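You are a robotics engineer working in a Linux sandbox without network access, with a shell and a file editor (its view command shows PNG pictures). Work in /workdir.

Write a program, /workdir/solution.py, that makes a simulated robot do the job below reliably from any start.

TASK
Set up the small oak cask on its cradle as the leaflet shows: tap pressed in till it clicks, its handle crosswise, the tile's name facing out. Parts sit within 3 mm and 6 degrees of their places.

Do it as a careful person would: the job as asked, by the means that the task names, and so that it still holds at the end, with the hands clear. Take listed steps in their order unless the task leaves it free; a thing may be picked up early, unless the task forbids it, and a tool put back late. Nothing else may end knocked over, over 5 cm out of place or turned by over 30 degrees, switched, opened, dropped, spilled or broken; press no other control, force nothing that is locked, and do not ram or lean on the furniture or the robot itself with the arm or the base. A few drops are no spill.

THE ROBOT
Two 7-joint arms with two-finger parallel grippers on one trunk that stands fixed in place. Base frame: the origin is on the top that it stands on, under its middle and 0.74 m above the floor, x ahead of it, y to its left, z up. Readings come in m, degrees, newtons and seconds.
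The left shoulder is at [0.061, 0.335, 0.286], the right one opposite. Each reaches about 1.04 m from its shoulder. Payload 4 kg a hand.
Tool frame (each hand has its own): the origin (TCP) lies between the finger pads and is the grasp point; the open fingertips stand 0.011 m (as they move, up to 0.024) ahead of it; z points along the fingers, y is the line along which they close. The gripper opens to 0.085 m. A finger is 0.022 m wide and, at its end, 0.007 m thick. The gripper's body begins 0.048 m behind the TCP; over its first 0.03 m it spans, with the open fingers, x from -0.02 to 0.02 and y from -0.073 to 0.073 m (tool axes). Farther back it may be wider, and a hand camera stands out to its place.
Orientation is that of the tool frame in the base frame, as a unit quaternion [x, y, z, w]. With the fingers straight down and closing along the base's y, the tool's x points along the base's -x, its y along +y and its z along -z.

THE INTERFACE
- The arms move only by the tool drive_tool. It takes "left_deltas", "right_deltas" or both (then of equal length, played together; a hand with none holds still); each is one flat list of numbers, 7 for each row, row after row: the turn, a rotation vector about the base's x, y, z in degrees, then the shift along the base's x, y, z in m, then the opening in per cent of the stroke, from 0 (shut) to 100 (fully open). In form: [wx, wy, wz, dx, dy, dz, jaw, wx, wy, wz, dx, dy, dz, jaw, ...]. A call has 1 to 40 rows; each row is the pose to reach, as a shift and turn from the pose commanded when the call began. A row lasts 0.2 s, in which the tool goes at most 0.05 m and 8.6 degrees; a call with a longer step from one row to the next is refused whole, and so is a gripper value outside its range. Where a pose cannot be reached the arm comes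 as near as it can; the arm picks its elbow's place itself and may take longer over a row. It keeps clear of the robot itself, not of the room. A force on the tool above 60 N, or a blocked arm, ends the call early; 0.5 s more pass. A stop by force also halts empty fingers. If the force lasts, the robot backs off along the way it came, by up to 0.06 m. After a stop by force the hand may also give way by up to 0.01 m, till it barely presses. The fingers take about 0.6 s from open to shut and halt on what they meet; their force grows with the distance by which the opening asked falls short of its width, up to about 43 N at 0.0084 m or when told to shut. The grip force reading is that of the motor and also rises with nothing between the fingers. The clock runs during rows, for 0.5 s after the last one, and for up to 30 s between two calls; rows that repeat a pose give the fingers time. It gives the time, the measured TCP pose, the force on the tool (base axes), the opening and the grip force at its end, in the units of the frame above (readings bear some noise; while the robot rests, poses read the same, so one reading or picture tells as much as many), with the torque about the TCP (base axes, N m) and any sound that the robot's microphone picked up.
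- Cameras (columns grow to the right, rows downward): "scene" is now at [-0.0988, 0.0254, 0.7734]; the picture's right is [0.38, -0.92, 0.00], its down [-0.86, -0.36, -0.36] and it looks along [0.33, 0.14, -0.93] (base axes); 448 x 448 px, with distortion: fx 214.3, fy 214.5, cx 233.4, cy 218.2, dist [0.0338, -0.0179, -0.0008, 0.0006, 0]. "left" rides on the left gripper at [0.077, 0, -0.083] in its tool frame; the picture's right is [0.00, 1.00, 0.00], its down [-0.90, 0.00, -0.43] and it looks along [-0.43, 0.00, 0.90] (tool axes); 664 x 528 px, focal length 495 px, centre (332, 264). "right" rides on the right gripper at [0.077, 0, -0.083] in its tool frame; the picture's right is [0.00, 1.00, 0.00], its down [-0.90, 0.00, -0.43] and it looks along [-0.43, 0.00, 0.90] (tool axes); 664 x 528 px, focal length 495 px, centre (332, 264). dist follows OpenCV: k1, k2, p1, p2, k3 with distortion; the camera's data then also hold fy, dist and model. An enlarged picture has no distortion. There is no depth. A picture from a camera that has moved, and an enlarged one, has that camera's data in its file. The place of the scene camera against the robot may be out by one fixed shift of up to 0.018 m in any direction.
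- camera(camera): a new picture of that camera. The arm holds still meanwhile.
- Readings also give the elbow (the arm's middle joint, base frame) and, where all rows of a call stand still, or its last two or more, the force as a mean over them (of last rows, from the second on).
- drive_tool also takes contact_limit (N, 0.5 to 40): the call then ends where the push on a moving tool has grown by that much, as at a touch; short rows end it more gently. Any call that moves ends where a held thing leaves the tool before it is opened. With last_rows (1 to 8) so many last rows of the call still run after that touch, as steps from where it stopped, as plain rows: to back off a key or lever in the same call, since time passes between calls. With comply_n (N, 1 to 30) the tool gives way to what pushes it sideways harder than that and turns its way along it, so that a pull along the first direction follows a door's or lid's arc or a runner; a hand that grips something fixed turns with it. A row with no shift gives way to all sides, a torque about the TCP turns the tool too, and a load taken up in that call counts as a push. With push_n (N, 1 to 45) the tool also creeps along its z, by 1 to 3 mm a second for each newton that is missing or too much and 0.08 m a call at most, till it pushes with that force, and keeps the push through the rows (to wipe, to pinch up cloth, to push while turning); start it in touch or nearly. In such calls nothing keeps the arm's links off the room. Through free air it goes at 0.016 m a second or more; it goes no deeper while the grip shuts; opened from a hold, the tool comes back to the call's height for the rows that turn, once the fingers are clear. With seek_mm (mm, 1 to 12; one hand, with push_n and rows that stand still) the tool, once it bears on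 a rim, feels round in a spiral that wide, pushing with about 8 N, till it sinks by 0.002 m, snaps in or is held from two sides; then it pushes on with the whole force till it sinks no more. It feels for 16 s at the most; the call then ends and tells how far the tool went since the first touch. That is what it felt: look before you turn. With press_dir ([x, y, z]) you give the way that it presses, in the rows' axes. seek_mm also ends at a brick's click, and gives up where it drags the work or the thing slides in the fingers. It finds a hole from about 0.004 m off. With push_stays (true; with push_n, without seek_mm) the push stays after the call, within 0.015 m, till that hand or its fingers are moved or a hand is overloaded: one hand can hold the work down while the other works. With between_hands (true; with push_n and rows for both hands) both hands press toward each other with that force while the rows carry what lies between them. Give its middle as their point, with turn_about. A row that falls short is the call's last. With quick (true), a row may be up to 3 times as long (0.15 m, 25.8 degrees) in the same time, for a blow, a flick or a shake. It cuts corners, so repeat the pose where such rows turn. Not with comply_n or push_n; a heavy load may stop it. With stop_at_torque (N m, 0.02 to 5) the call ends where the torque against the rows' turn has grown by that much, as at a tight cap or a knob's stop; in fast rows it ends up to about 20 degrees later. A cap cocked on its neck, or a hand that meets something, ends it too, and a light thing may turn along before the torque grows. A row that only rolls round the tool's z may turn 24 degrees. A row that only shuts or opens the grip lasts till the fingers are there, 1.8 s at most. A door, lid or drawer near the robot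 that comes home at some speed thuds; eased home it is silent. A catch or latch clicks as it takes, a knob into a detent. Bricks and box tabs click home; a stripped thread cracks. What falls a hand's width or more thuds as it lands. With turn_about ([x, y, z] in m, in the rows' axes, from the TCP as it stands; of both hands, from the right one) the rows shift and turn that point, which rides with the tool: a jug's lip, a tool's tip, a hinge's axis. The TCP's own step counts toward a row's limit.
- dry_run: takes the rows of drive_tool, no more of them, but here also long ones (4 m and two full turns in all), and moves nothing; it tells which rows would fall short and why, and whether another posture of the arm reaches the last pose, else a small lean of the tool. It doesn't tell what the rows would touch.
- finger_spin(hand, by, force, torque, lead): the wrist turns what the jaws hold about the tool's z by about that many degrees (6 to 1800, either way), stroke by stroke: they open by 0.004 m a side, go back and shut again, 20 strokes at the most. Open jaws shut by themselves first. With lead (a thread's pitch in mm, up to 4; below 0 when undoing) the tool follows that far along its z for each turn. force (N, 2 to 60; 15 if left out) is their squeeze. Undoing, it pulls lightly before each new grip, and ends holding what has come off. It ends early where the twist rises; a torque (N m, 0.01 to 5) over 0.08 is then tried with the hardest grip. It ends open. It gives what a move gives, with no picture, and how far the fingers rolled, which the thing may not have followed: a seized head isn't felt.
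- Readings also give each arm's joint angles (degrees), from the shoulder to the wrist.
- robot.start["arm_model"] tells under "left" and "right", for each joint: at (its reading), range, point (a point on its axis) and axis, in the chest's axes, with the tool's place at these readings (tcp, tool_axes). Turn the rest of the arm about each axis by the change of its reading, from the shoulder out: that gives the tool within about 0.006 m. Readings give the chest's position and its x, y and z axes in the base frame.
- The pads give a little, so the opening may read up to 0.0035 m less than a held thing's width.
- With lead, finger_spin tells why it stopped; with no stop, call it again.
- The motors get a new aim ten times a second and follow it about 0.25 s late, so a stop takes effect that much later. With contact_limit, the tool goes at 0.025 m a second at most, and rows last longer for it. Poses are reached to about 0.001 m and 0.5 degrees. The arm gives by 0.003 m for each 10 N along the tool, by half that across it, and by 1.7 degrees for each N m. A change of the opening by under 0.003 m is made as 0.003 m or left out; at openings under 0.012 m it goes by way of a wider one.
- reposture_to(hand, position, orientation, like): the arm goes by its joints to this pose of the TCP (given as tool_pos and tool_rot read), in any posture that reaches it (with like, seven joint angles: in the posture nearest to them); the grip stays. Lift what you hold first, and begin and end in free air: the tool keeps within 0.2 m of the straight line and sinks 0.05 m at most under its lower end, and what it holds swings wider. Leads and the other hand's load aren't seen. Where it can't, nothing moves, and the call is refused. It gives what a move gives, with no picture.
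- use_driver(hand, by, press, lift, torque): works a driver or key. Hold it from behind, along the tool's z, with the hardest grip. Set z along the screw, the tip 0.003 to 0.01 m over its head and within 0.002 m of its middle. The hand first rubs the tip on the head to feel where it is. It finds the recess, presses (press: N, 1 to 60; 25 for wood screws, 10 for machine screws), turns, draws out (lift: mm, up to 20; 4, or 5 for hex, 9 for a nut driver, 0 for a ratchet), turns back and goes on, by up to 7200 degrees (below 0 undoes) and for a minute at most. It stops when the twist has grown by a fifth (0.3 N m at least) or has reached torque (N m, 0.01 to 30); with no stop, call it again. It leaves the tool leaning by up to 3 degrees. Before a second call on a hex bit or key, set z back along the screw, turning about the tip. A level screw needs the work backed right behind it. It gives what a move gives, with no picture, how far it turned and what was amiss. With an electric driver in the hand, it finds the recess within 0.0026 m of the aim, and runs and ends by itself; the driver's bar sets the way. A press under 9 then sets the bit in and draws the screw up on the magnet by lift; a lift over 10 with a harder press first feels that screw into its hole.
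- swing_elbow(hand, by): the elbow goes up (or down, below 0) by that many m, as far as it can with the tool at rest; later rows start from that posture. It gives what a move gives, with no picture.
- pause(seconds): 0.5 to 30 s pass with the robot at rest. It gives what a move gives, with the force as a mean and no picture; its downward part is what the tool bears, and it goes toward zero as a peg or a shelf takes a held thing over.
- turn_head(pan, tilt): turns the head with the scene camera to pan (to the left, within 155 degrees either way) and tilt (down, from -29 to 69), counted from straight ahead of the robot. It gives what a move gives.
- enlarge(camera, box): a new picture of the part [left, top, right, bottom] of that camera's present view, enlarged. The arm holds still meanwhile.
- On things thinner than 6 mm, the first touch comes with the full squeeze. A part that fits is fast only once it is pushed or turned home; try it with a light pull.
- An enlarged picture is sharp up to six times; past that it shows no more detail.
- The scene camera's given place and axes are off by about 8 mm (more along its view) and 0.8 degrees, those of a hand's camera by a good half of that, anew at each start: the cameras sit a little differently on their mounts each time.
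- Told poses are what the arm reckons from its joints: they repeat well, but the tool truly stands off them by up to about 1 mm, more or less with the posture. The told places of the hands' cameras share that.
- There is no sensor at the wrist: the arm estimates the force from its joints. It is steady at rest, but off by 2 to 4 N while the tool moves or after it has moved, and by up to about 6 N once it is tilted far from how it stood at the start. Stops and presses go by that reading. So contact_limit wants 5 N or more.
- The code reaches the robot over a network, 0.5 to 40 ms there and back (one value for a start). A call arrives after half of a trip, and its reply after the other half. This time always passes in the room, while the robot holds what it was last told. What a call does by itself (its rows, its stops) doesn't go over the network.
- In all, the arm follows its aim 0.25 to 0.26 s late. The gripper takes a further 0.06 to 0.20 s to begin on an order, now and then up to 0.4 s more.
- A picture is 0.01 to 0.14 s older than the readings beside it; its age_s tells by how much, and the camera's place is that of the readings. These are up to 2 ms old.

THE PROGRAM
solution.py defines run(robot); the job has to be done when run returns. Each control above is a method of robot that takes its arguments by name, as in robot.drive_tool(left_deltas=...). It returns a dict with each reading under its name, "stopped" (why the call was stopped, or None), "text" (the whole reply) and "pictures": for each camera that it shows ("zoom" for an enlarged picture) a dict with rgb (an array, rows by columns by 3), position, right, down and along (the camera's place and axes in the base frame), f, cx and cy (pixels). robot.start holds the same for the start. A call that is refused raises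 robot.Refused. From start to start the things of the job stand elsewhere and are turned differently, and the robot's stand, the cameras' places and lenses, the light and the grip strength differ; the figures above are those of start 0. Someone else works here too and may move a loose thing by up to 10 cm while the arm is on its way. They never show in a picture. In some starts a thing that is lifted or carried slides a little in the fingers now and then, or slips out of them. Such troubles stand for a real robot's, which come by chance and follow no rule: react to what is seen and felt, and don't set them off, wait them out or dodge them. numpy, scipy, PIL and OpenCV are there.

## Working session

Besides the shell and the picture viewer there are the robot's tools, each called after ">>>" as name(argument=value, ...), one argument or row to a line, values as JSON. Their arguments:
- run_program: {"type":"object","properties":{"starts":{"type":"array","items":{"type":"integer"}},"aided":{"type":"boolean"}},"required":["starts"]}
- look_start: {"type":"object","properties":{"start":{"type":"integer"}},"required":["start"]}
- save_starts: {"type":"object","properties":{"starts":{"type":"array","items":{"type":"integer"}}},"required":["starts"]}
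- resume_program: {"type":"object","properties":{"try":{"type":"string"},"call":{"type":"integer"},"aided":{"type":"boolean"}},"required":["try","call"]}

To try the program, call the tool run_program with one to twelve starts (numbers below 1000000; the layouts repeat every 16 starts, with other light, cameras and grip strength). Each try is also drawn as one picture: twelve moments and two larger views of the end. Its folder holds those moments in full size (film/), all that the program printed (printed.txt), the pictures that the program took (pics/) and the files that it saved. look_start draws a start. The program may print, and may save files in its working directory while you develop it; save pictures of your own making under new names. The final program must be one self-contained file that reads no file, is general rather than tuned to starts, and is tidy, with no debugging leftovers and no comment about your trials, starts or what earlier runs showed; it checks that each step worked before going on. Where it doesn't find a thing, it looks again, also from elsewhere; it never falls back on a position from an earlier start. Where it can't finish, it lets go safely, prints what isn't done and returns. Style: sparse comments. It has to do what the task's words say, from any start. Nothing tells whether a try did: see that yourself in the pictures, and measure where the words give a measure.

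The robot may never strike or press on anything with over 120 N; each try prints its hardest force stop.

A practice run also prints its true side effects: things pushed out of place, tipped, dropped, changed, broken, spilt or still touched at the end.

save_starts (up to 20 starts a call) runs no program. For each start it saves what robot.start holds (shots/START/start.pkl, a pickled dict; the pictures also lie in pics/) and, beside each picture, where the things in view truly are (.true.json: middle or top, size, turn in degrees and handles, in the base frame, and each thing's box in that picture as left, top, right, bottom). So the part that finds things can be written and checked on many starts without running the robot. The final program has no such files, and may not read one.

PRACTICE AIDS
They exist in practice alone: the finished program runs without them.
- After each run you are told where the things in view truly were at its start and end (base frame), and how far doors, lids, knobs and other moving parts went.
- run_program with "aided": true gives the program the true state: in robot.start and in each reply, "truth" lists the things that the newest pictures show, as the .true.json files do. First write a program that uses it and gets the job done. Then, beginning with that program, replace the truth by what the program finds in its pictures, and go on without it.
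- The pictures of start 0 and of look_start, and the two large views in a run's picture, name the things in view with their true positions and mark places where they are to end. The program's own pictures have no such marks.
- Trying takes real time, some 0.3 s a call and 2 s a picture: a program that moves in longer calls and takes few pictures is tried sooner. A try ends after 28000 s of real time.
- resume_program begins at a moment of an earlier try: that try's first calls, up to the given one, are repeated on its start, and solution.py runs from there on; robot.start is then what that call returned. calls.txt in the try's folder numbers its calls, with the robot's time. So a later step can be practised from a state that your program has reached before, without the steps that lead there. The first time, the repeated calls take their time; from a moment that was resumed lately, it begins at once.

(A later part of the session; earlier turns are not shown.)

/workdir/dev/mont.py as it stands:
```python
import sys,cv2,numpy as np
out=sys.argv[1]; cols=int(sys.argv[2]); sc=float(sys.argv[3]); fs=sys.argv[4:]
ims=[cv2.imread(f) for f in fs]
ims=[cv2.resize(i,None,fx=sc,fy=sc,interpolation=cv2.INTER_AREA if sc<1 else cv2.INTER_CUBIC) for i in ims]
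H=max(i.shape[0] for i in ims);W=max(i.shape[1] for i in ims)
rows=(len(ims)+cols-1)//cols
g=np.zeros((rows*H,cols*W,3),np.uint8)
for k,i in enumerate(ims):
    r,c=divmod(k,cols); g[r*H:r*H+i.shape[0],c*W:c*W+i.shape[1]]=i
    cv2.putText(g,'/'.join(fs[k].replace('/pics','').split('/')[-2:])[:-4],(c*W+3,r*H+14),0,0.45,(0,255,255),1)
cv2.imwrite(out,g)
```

View /workdir/runs/058_start200/film.png

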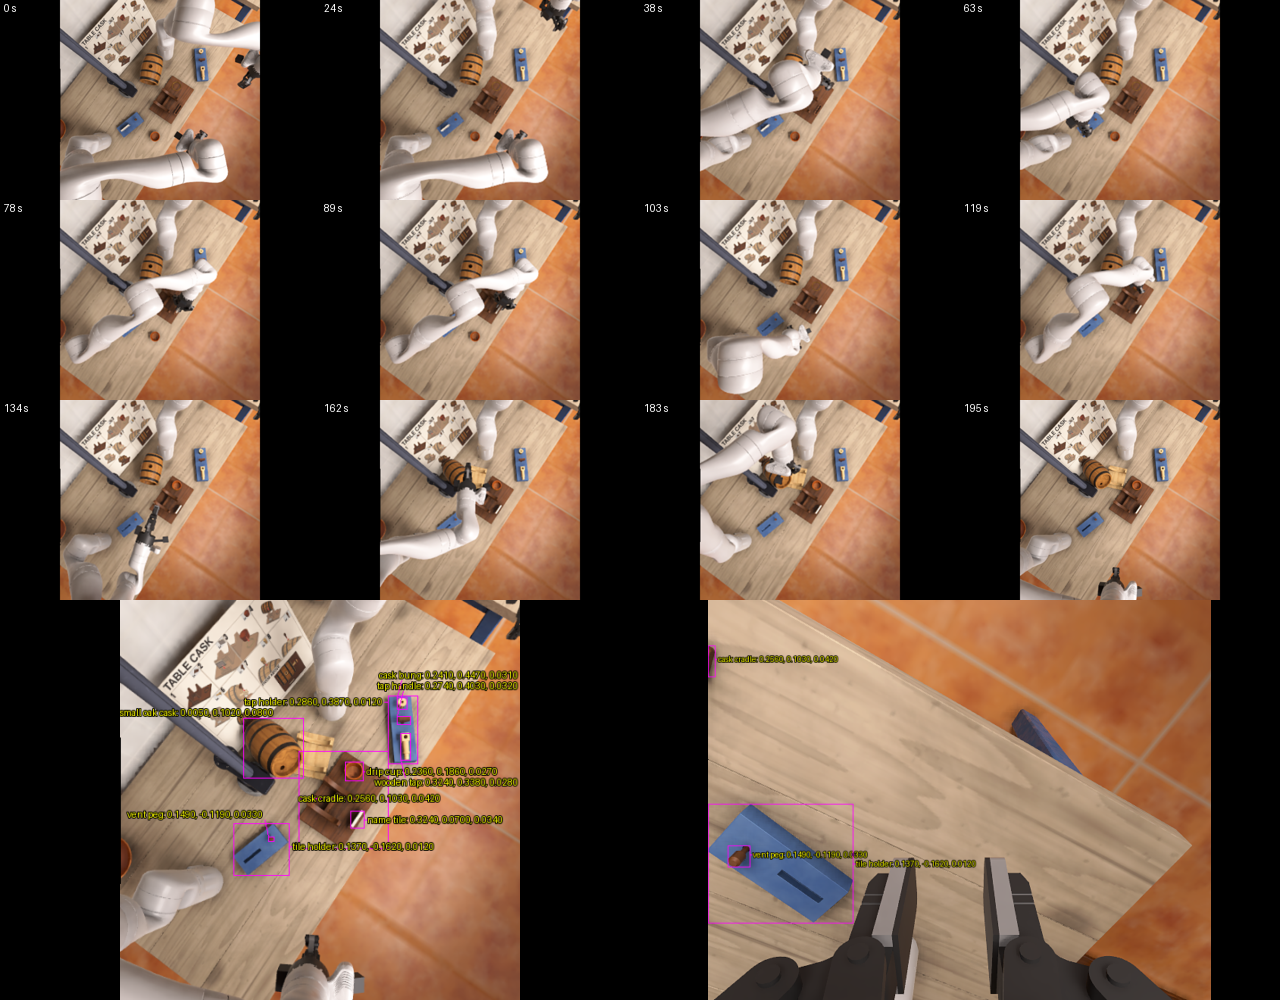

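```bash
cd /workdir; sed -n '/== fit_part tap/,$p' runs/058_start201/log.txt | cut -c1-200 | head -120
```

```text
== fit_part tap 77
== take tap 77
== plan tap 77
   plan: side 115.0 90.0 lean 15.0 roll 0.0
  78 repos l [314.7 458.1 290.1] F [-1.3, -1.0, 0.1] [1.1, 2.8, 1.4] w 85.3 g 0.0 J [-30   0  11 111 -13  73 -70]   
  79 drive l [315.5 457.9 100.2] F [-1.0, -1.5, 1.2] [1.1, 2.9, 1.5] w 85.3 g 0.2 J [-33  21   9 132 -28  35 -49]   
80 see l slack [-0.    0.61 -0.79 -0.12 -0.   -0.  ]
      tap holder 1.00 moved [-0.4  -0.08 -0.01 -0.   -0.01 -0.05] 
      tap 0.87 moved [ 1.1  -0.11  0.22 -1.48  0.01  0.23] seat [ 0.69 -0.15  0.22 -1.48 -0.    0.29]
  81 drive l [318.7 453.9  85.3] F [-1.3, -0.5, -0.1] [1.2, 2.8, 1.4] w 43.7 g 0.2 J [-32  24   8 132 -29  33 -50]   
  82 drive l [321.5 446.5  51.4] F [-0.1, 1.3, 1.2] [1.2, 2.8, 1.4] w 43.7 g 0.0 J [-34  29   4 133 -34  26 -45]   
83 see l slack [-0.02  0.56 -0.71 -0.11 -0.    0.  ]
      tap holder 1.00 moved [-0.15  0.27 -0.01 -0.   -0.01  0.06] 
      tap 0.81 moved [ 0.15  0.01  0.05  1.63  0.22 -0.43] seat [ 0.69  0.09  0.28  0.15  0.21 -0.21]
  84 drive l [321.6 446.6  51.6] F [0.2, 1.4, 1.3] [1.2, 2.8, 1.4] w 23.9 g 42.3 J [-34  29   4 133 -34  26 -45]   
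  85 drive l [321.6 446.4  76.4] F [-2.2, -0.9, 0.2] [1.2, 2.9, 1.4] w 23.9 g 43.6 J [-32  25   8 132 -30  32 -49]   
== hold_down  85
  86 drive r [294.   -3.8 161.5] F [-2.2, -0.8, 0.2] [1.1, 2.7, 1.4] w 63.5 g 0.1 J [  3  70 -10 106 -62  91  86]   
  87 drive r [294.2  -4.1 290.1] F [-2.2, -0.8, 0.3] [0.6, -1.3, 1.8] w 63.5 g 0.1 J [  2  52 -12 112 -65  96  74]   
  88 repos r [284.5  84.4 289.7] F [-2.3, -0.9, 0.3] [0.8, -0.1, -0.7] w 63.5 g 0.1 J [  59   17    2   90   -7   65 -145]   
  89 drive r [285.4  85.2 246.5] F [-2.3, -0.9, 0.3] [2.0, 3.2, 0.4] w 63.5 g 0.0 J [  59   19    2   95   -7   57 -144]   
90 see r slack [ 0.04 -0.25  0.43  0.    0.02  0.02]
      cradle 0.87 moved [ 0.88 -1.23  0.   -0.   -0.    0.24] 
      cask 0.90 moved [ 0.82 -0.56  1.   -0.04  0.12 -0.04] seat [-0.09 -1.01  0.11 -0.2   0.16 -0.06]
  91 drive r [284.9  94.8 195.7] F [-2.3, -1.0, 0.3] [0.2, 2.1, 0.2] w 63.5 g 0.0 J [  58   24    0   99   -7   49 -144]   
  92 drive r [285.7  95.7 188.8] F [-2.3, -0.9, 0.4] [0.9, 0.7, 7.9] w 63.9 g 1.7 J [  58   25    0   99   -7   48 -144]   
  93 drive r [285.6  95.7 188.7] F [-2.3, -0.9, 0.3] [-3.2, -1.1, 21.6] w 63.5 g 10.0 J [  58   24    0   99   -7   48 -144]   
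  94 drive r [285.2  95.9 185.5] F [-2.3, -0.9, 0.4] [-0.3, -1.9, 32.6] w 70.4 g 31.3 J [  58   25    0  100   -7   47 -144]   
  95 drive r [285.3  95.7 186.5] F [-2.3, -0.9, 0.3] [-4.4, -1.2, 41.7] w 68.5 g 22.1 J [  58   24    0  100   -8   46 -144]   
  96 drive r [285.   95.7 186.2] F [-2.3, -1.0, 0.2] [-1.0, 2.2, 41.8] w 69.1 g 25.1 J [  58   24    0  101   -8   46 -144]   
== set_in tap 96
  97 drive l [285.6 289.7 106.1] F [-1.9, -0.7, 1.0] [-1.1, 2.3, 41.6] w 23.9 g 42.1 J [-12  16  -2 141 -29  32 -55]   
98 see l slack [ 0.03  0.34 -0.44 -0.09  0.06  0.04]
      cradle 0.73 moved [-1.18 -1.04 -0.   -0.    0.01 -0.19] 
      cask 0.68 moved [-1.02  1.65 -0.12  0.18 -0.79 -0.17] seat [ 0.04  1.67 -0.01 -0.01 -0.64 -0.03]
      tap 0.70 moved [ 0.39  0.16  0.45 -2.   -0.15  0.43] inhand [-1.86  0.14 15.39]
  99 drive l [285.  268.1 105.7] F [-0.6, 0.1, -0.7] [-1.1, 2.3, 41.6] w 23.9 g 42.8 J [-10  14  -5 144 -33  27 -56]   
100 see l slack [ 0.    0.64 -0.73 -0.15 -0.   -0.  ]
      cradle 0.71 moved [ 0.27  0.09 -0.01 -0.   -0.    0.11] 
      cask 0.82 moved [ 0.23  8.73 -0.26 -0.25  0.36  0.12] seat [ 0.03 10.3  -0.26 -0.26 -0.28 -0.02]
      tap 0.75 moved [-0.56 -0.56  0.8  -0.45  0.14 -0.04] inhand [-1.6   0.2  15.06]
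  101 drive l [285.2 271.6 105.2] F [-0.7, -0.3, -0.5] [-1.0, 2.2, 41.7] w 23.9 g 42.6 J [-11  14  -5 144 -34  26 -53]   
  102 drive l [285.4 263.  104.8] F [-1.1, 0.8, 0.2] [-1.1, 2.3, 41.5] w 23.9 g 43.0 J [ -8  14  -5 144 -33  26 -56]   
  103 drive l [285.1 250.4 104.7] F [-1.4, -0.2, 1.2] [-1.0, 2.3, 41.6] w 23.9 g 42.8 J [ -7  14  -7 144 -35  25 -57]   
  104 drive l [285.1 250.5 103.6] F [-0.7, 0.1, 1.8] [-1.0, 2.2, 41.6] w 37.5 g 0.1 J [ -7  14  -7 144 -35  25 -57]   
  105 drive l [284.8 261.6 142.5] F [-0.1, -1.3, 0.1] [-1.1, 2.3, 41.5] w 37.5 g 0.1 J [ -7   7  -3 140 -27  36 -64]   
106 see l slack [ 0.01  0.22 -0.23 -0.07  0.02  0.02]
      cradle 0.70 moved [-0.07  0.35 -0.    0.    0.01  0.12] 
      cask 0.67 moved [-0.09 -9.96  0.22  0.27  0.29  0.14] seat [-0. -0.  0.  0.  0.  0.]
      tap 0.12 moved [ 8.64 -0.67  0.5  -0.43  0.37  0.13] seat [0. 0. 0. 0. 0. 0.]
!! TROUBLE in set_in the tap is not where it was expected
!! TROUBLE in fit_part the tap is not where it was expected
PRINT Trying again: the tap is not where it was expected.
== recover  106
  107 drive l [284.6 261.7 291. ] F [-1.1, -0.3, 0.0] [-1.1, 2.2, 41.5] w 37.5 g 0.1 J [ -7 -10  -2 121 -17  70 -80]   
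  108 repos l [359.7 640.4 299.9] F [-0.9, -1.8, 0.2] [-1.2, 2.1, 41.6] w 37.5 g 0.0 J [-46  18   1  87  -1  76  16]   
  109 drive r [284.9  95.9 191.3] F [-0.8, -1.8, 0.0] [1.0, 1.8, 0.3] w 74.4 g 0.0 J [  59   24    0   99   -7   48 -144]   
  110 drive r [285.3  95.7 290.5] F [-0.8, -1.8, 0.1] [0.2, 1.4, -0.8] w 74.4 g 0.1 J [  60   19    1   88   -6   65 -146]   
  111 repos r [ 399.7 -249.6  300.2] F [-0.8, -1.8, 0.1] [2.4, 1.4, 0.2] w 74.4 g 0.0 J [ 15   7   2 101   0  72  17]   
== find_again tap 111
  112 repos r [250.5 236.4 312. ] F [-0.8, -1.6, 0.1] [0.4, 1.2, -1.4] w 74.4 g 0.0 J [ 85  38   2  58  24  83 -86]   
113 see r slack [ 0.03  0.02  0.1  -0.02  0.    0.  ]
      cradle 0.83 moved [ 0.62  0.78 -0.    0.   -0.   -0.2 ] 
113 see r slack [ 0.    0.    0.11 -0.01  0.    0.  ]
      cradle 0.85 moved [ 0.08  0.03  0.    0.   -0.    0.  ] 
      cask 0.90 moved [ 0.28 -0.6   0.26 -0.07 -0.29  0.14] seat [ 0.2  -0.63  0.26 -0.07 -0.29  0.14]
113 see r slack [-0.   -0.    0.11 -0.01  0.   -0.  ]
      cradle 0.85 moved [ 0.01  0.01  0.    0.   -0.    0.  ] 
      cask 0.90 moved [ 0.2  -0.63  0.28 -0.09 -0.29  0.14] seat [ 0.19 -0.63  0.27 -0.09 -0.29  0.14]
113 see r slack [ 0.   -0.    0.09 -0.01 -0.   -0.  ]
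      cradle 0.84 moved [-0.02  0.05  0.    0.   -0.   -0.  ] 
      cask 0.91 moved [-0.01 -0.05 -0.02 -0.06  0.    0.  ] seat [ 0.01 -0.1  -0.02 -0.06  0.01  0.  ]
      tap 0.42 moved [ 0.38  0.39 -0.19 -1.48  0.07  0.88] seat [ 0.3   0.4  -0.05 -1.47  0.13  0.88]
113 see r slack [-0.   -0.    0.09 -0.01 -0.   -0.  ]
      cradle 0.84 moved [ 0.  0.  0.  0. -0.  0.] 
      cask 0.91 moved [ 0.01 -0.01 -0.01 -0.   -0.02 -0.  ] seat [ 0.03 -0.11 -0.03 -0.07 -0.01  0.  ]
      tap 0.46 moved [ 0.28  0.86 -0.08  0.92  0.27  0.22] seat [ 0.27  0.83 -0.06  0.9   0.28  0.23]
  114 repos r [ 400.4 -250.2  300.2] F [-0.8, -1.8, 0.1] [1.0, 1.7, -0.1] w 74.4 g 0.0 J [ 15   7   3 101   0  73  17]   
== fit_part tap 114
== hold_down  114
  115 drive r [ 400.4 -250.2  300.2] F [-0.7, -1.7, 0.2] [1.1, 1.9, -0.1] w 64.5 g 0.1 J [ 15   7   3 101   0  73  17]   
  116 repos r [284.9  84.5 290.1] F [-0.8, -1.8, 0.0] [1.1, 1.7, -0.4] w 64.5 g 0.0 J [  58   17    0   90   -6   64 -146]   
  117 drive r [285.   84.9 246.7] F [-0.8, -1.8, 0.1] [0.2, 3.2, -2.4] w 64.5 g 0.1 J [  59   19    0   95   -6   57 -146]   
118 see r slack [ 0.02 -0.07  0.09  0.01  0.01  0.01]
      cradle 0.88 moved [ 0.41  0.18  0.    0.   -0.    0.05] 
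      cask 0.88 moved [-0.22  0.04  0.43  0.13  0.53 -0.03] seat [-0.6  -0.24  0.4   0.06  0.51 -0.08]
  119 drive r [284.9  95.5 196.4] F [-0.9, -1.9, 0.1] [0.3, 0.7, -1.3] w 64.5 g 0.0 J [  58   24    0   99   -7   49 -144]   
  120 drive r [285.3  95.7 188.2] F [-1.0, -1.8, 0.2] [-1.2, 0.3, 4.5] w 64.8 g 2.1 J [  58   24    0  100   -7   48 -144]   
  121 drive r [285.6  96.2 187.4] F [-0.9, -1.8, 0.2] [-1.5, -0.4, 17.8] w 67.3 g 9.3 J [  58   24    0  100   -7   47 -144]   
  122 drive r [285.9  96.3 187.7] F [-0.9, -1.8, 0.2] [-0.8, -3.5, 33.7] w 66.3 g 18.9 J [  58   25    0   99   -7   48 -144]   
  123 drive r [285.   96.3 186.9] F [-0.9, -1.7, 0.2] [-3.7, -1.2, 39.8] w 68.5 g 20.8 J [  58   24    0  100   -7   46 -144]   
  124 drive r [284.8  96.4 186.6] F [-1.0, -1.7, 0.3] [-0.7, -1.6, 40.6] w 68.8 g 22.4 J [  59   24    0  101   -7   46 -144]   
== press_home tap 124
  125 drive l [285.5 276.5 138.7] F [0.1, 0.9, -0.2] [0.4, 0.2, 39.9] w 0.0 g 34.6 J [-15   8  -9 139 -23  37 -64]   
  126 drive l [284.9 269.2 109.7] F [-0.3, -0.1, 0.9] [0.3, 0.2, 39.9] w 0.0 g 34.4 J [-14  14 -10 142 -28  28 -61]   
  127 drive l [285.5 261.5 109.2] F [0.0, 2.2, 0.7] [0.3, 0.1, 39.9] w 0.0 g 34.1 J [-12  14 -11 142 -28  27 -63]   
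  128 drive l [285.9 258.3 109.7] [284.6  96.6 186.4] F [-0.1, 1.6, 0.4] [-0.5, -1.3, 43.3] w 0.0 g 34.5 J [-12  14 -11 142 -28  27 -64]   
  129 drive l [286.1 250.7 110. ] [284.7  96.6 186.5] F [-0.2, 0.5, -0.5] [-1.1, -2.2, 42.5] w 0.0 g 34.3 J [-10  14 -11 142 -28  27 -66]   
  130 drive l [285.7 242.1 108.9] [284.4  96.8 186.2] F [-0.9, 0.5, 0.4] [-0.2, -6.7, 45.1] w 0.0 g 34.5 J [ -8  14 -12 142 -29  26 -67]   
  131 drive l [285.6 232.8 107.9] [284.4  97.1 186.1] F [-0.3, 0.6, 0.9] [-0.7, -14.6, 44.6] w 0.0 g 34.6 J [ -6  14 -12 142 -29  25 -69]   
  132 drive l [285.2 223.7 108.7] [284.6  97.7 186.2] F [-1.1, 0.3, 0.2] [0.4, -19.8, 44.1] w 0.0 g 34.9 J [ -4  14 -13 142 -29  25 -71]   
  133 drive l [286.3 217.5 112.3] [284.7  98.1 186.3] F [-2.4, 8.2, 13.0] [-0.6, -23.8, 45.3] w 0.0 g 34.5 J [ -2  14 -12 142 -29  25 -74]   
  134 drive l [284.6 207.2 115.7] [284.2  98.9 185.8] F [-0.6, 5.8, 3.7] [0.1, -22.1, 41.8] w 0.0 g 34.7 J [ -1  13 -13 141 -29  26 -75]   
  135 drive l [284.7 205.1 116.7] [284.   98.4 185.3] F [-2.9, 34.3, -1.6] [-0.5, -27.7, 44.3] w 0.0 g 34.6 J [ -4  14 -14 141 -32  26 -71]   
  136 drive l [284.  207.4 115.5] [284.8  99.5 185.8] F [0.9, 6.5, 0.3] [2.4, -7.4, 33.4] w 0.0 g 34.3 J [ -1  13 -13 141 -29  26 -75]   
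  137 drive l [283.4 209.  114.6] [284.8 100.4 185.4] F [-1.4, -0.1, -1.1] [2.0, -0.6, 40.2] w 0.0 g 34.6 J [  0  13 -12 141 -28  26 -76]   
  138 drive l [286.  276.9 138.9] F [-0.9, 0.7, -0.2] [1.8, -0.6, 40.1] w 0.0 g 34.3 J [-16   8 -10 139 -23  37 -65]   
  139 drive l [285.8 276.9 139. ] F [-0.9, 0.6, -0.2] [1.8, -0.5, 40.1] w 44.0 g 0.0 J [-16   8 -10 139 -23  37 -65]   
!! TROUBLE in press_home the tap did not click
!! TROUBLE in fit_part the tap did not click
PRINT Trying again: the tap did not click.
== recover  139
  140 drive l [285.1 277.1 290. ] F [-3.2, 0.8, 0.2] [1.8, -0.5, 40.2] w 44.0 g 0.0 J [-16  -9  -8 120 -17  72 -76]   
  141 repos l [360.  640.  300.4] F [-0.4, -2.5, 0.6] [1.7, -0.5, 39.9] w 44.0 g 0.0 J [-44  18   2  87   0  76  16]   
  142 drive r [284.2 100.4 190.1] F [-0.4, -2.4, 0.8] [1.1, 2.2, -1.0] w 74.4 g 0.1 J [  59   25    1   98   -7   48 -144]   
  143 drive r [284.1 100.2 289.8] F [-0.4, -2.5, 0.7] [-1.0, 0.3, 0.2] w 74.4 g 0.1 J [  60   19    2   87   -6   65 -146]   
  144 repos r [ 399.9 -250.   299.9] F [-0.5, -2.5, 0.8] [0.4, 2.8, -1.6] w 74.4 g 0.1 J [ 15   7   2 101   0  72  17]   
== fit_part tap 144
== hold_down  144
  145 drive r [ 399.9 -250.   299.9] F [-0.5, -2.4, 0.8] [0.4, 2.8, -1.5] w 64.5 g 0.1 J [ 15   7   2 101   0  72  17]   
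```

View /workdir/runs/058_start201/film.png

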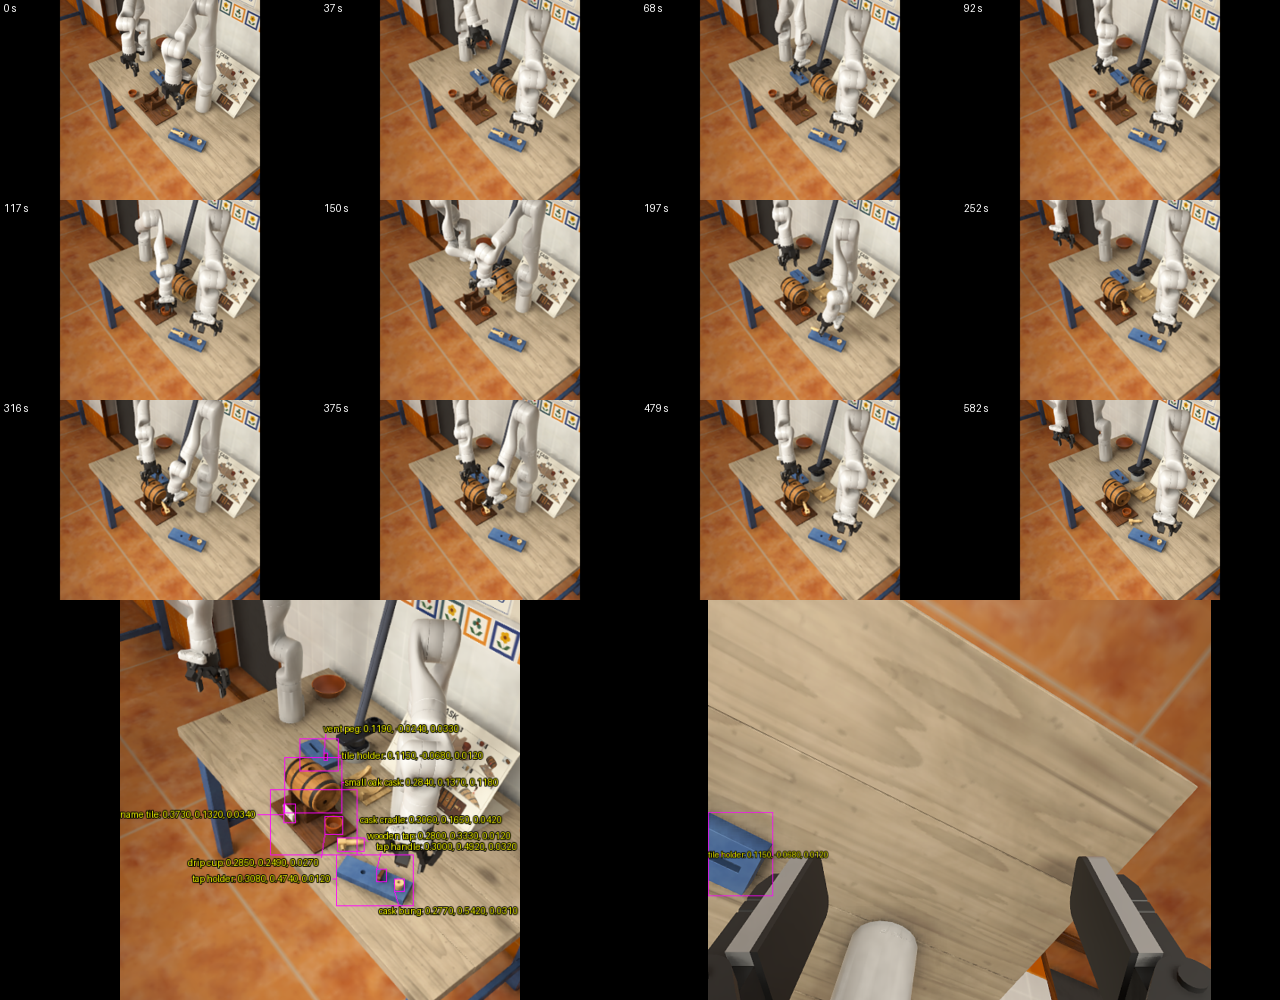

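```bash
cd /workdir; python3 dev/mont.py dev/m.png 2 1 runs/058_start201/v098.jpg runs/058_start201/v100.jpg runs/058_start201/v106.jpg runs/058_start201/v113.jpg; cat dev/lib.py; ls dev | head -200 | tr '\n' ' '
```

```text
import pickle,glob,json,os,sys,time
exec(''.join(open(f).read() for f in sorted(glob.glob('src/*.py'))))
np.set_printoptions(precision=2,suppress=True,linewidth=200)
NAMES=dict(cradle='cask cradle',cask='small oak cask',tap='wooden tap',handle='tap handle',bung='cask bung',peg='vent peg',tile='name tile',cup='drip cup',tap_holder='tap holder',tile_holder='tile holder')
def truthpose(name,t):
    x,y,z=t['centre']; yaw=t['yaw']
    if name=='cradle': return flat(x,y,yaw-90)@shift(-0.0203,-0.0325,0)
    if name=='cask': return flat(x,y,yaw-180,z)
    if name=='tap': return flat(x,y,yaw+90,0.0365)@shift(-0.0285,0,0)
    if name.endswith('holder'): return flat(x,y,yaw)
    return flat(x,y,yaw,t['foot_top_z'][0])
SH=dict(cradle=cradle_shape(),cask=cask_shape(),tap=tap_shape(),handle=handle_shape(),bung=bung_shape(),peg=peg_shape(),tile=tile_shape(),cup=cup_shape(),tap_holder=holder_shape(210),tile_holder=holder_shape(150))
def load(run):
    out=[]
    for f in sorted(glob.glob(f'runs/{run}/p[0-9]*.pkl')):
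        p=pickle.load(open(f,'rb'))
        if p['rgb'].ndim<3: p['rgb']=cv2.imdecode(p['rgb'],cv2.IMREAD_UNCHANGED)
        out.append(p)
    return out
def draw(view,bodies,sc=1):
    im=cv2.resize(view.rgb,None,fx=sc,fy=sc,interpolation=cv2.INTER_CUBIC)[...,::-1].copy()
    for b in bodies:
        P,uv,n,_=view.outline(b,[o for o in bodies])
        if len(uv)==0: continue
        off,cl=view.edges_near(uv,n,3)
        for q,o,c in zip(uv,off,cl):
            col=(0,255,0) if abs(o)<0.7 and c>0.1 else (0,255,255) if abs(o)<1.3 and c>.1 else (0,0,255)
            cv2.circle(im,tuple(np.round(((q+0.5)*sc-0.5)*16).astype(int)),16,col,-1,cv2.LINE_AA,4)
    return im
def sheet(ims,cols,out='dev/m.png'):
    H=max(i.shape[0] for i in ims);W=max(i.shape[1] for i in ims); rows=(len(ims)+cols-1)//cols
    g=np.zeros((rows*H,cols*W,3),np.uint8)
    for k,i in enumerate(ims):
        r,c=divmod(k,cols); g[r*H:r*H+i.shape[0],c*W:c*W+i.shape[1]]=i
    cv2.imwrite(out,g)
def vec(T):
    v=untwist(T); return np.r_[v[:3]*1e3,np.degrees(v[3:])]
def reload(run,n,state='before'):
    """Job, view and wanted parts as they were at picture n of a run."""
    p=pickle.load(open(f'runs/{run}/p{n:03d}.pkl','rb')); s=pickle.load(open(f'runs/{run}/s{n:03d}.pkl','rb'))
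    p['rgb']=cv2.imdecode(p['rgb'],cv2.IMREAD_UNCHANGED)
    class R: pass
    r=R(); r.start=pickle.load(open('shots/0/start.pkl','rb')); j=Job(r); by={q.name:q for q in (*j.parts,j.left,j.right)}
    for h in (j.left,j.right):
        T,h.bias=s['told'][h.name]
        j.readings[h.name+'_tool_pos']=T[:3,3]; j.readings[h.name+'_tool_rot']=Rotation.from_matrix(T[:3,:3]).as_quat()
    h=by[p['hand']]; j.readings[h.name+'_grip_width']=p['width']; h.mount.T=s['mount']
    for q in j.parts:
        if q.name not in s[state]: continue
        d=s[state][q.name]
        for k in('T','prior','sigma'): setattr(q,k,d[k])
        q.parent=d['parent'] and by[d['parent']]
    v=View(p,h)
    if state=='after': v.slack.T=s['slack']
    return j,v,[by[w] for w in s['wanted']]
def shots(pattern):
    for f in sorted(glob.glob(f'runs/{pattern}/s[0-9]*.pkl')):
        s=pickle.load(open(f,'rb'))
        if 'before' in s: yield f.split('/')[1],int(f[-7:-4]),s
a.txt b.txt bp.py build.py c.png c1.png crop.py dimfit.py dims.json dims1.json e1.py e10.py e11.py e12.py e13.py e14.py e2.py e20.py e3.py e30.py e32.py e33.py e35.py e4.py e40.py e41.py e42.py e43.py e44.py e45.py e5.py e6.py e7.py e8.py e9.py ed.py hook.py kin.py lg.py lib.py m.png m2.png m3.png models.py mont.py ov0.png ov1.png overview.py p31.py p32.py p40.py p41.py p42.py p43.py p44.py p45.py p46.py p47.py p48.py p48b.py p49.py p50.py p51.py p52.py p53.py score.py solution_028.py src_028 src_036 src_038 src_043 src_051 src_v1 t1.py t10.py t11.py t12.py t13.py t14.py t15.py t16.py t17.py t18.py t19.py t2.py t20.py t21.py t22.py t23.py t3.py t30.py t31.py t32.py t33.py t34.py t35.py t36.py t37.py t38.py t39.py t4.py t40.py t41.py t42.py t43.py t44.py t45.py t46.py t47.py t48.py t49.py t5.py t50.py t6.py t7.py t8.py t9.py tmp_left.png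 tmp_right.png xlib.py 
```

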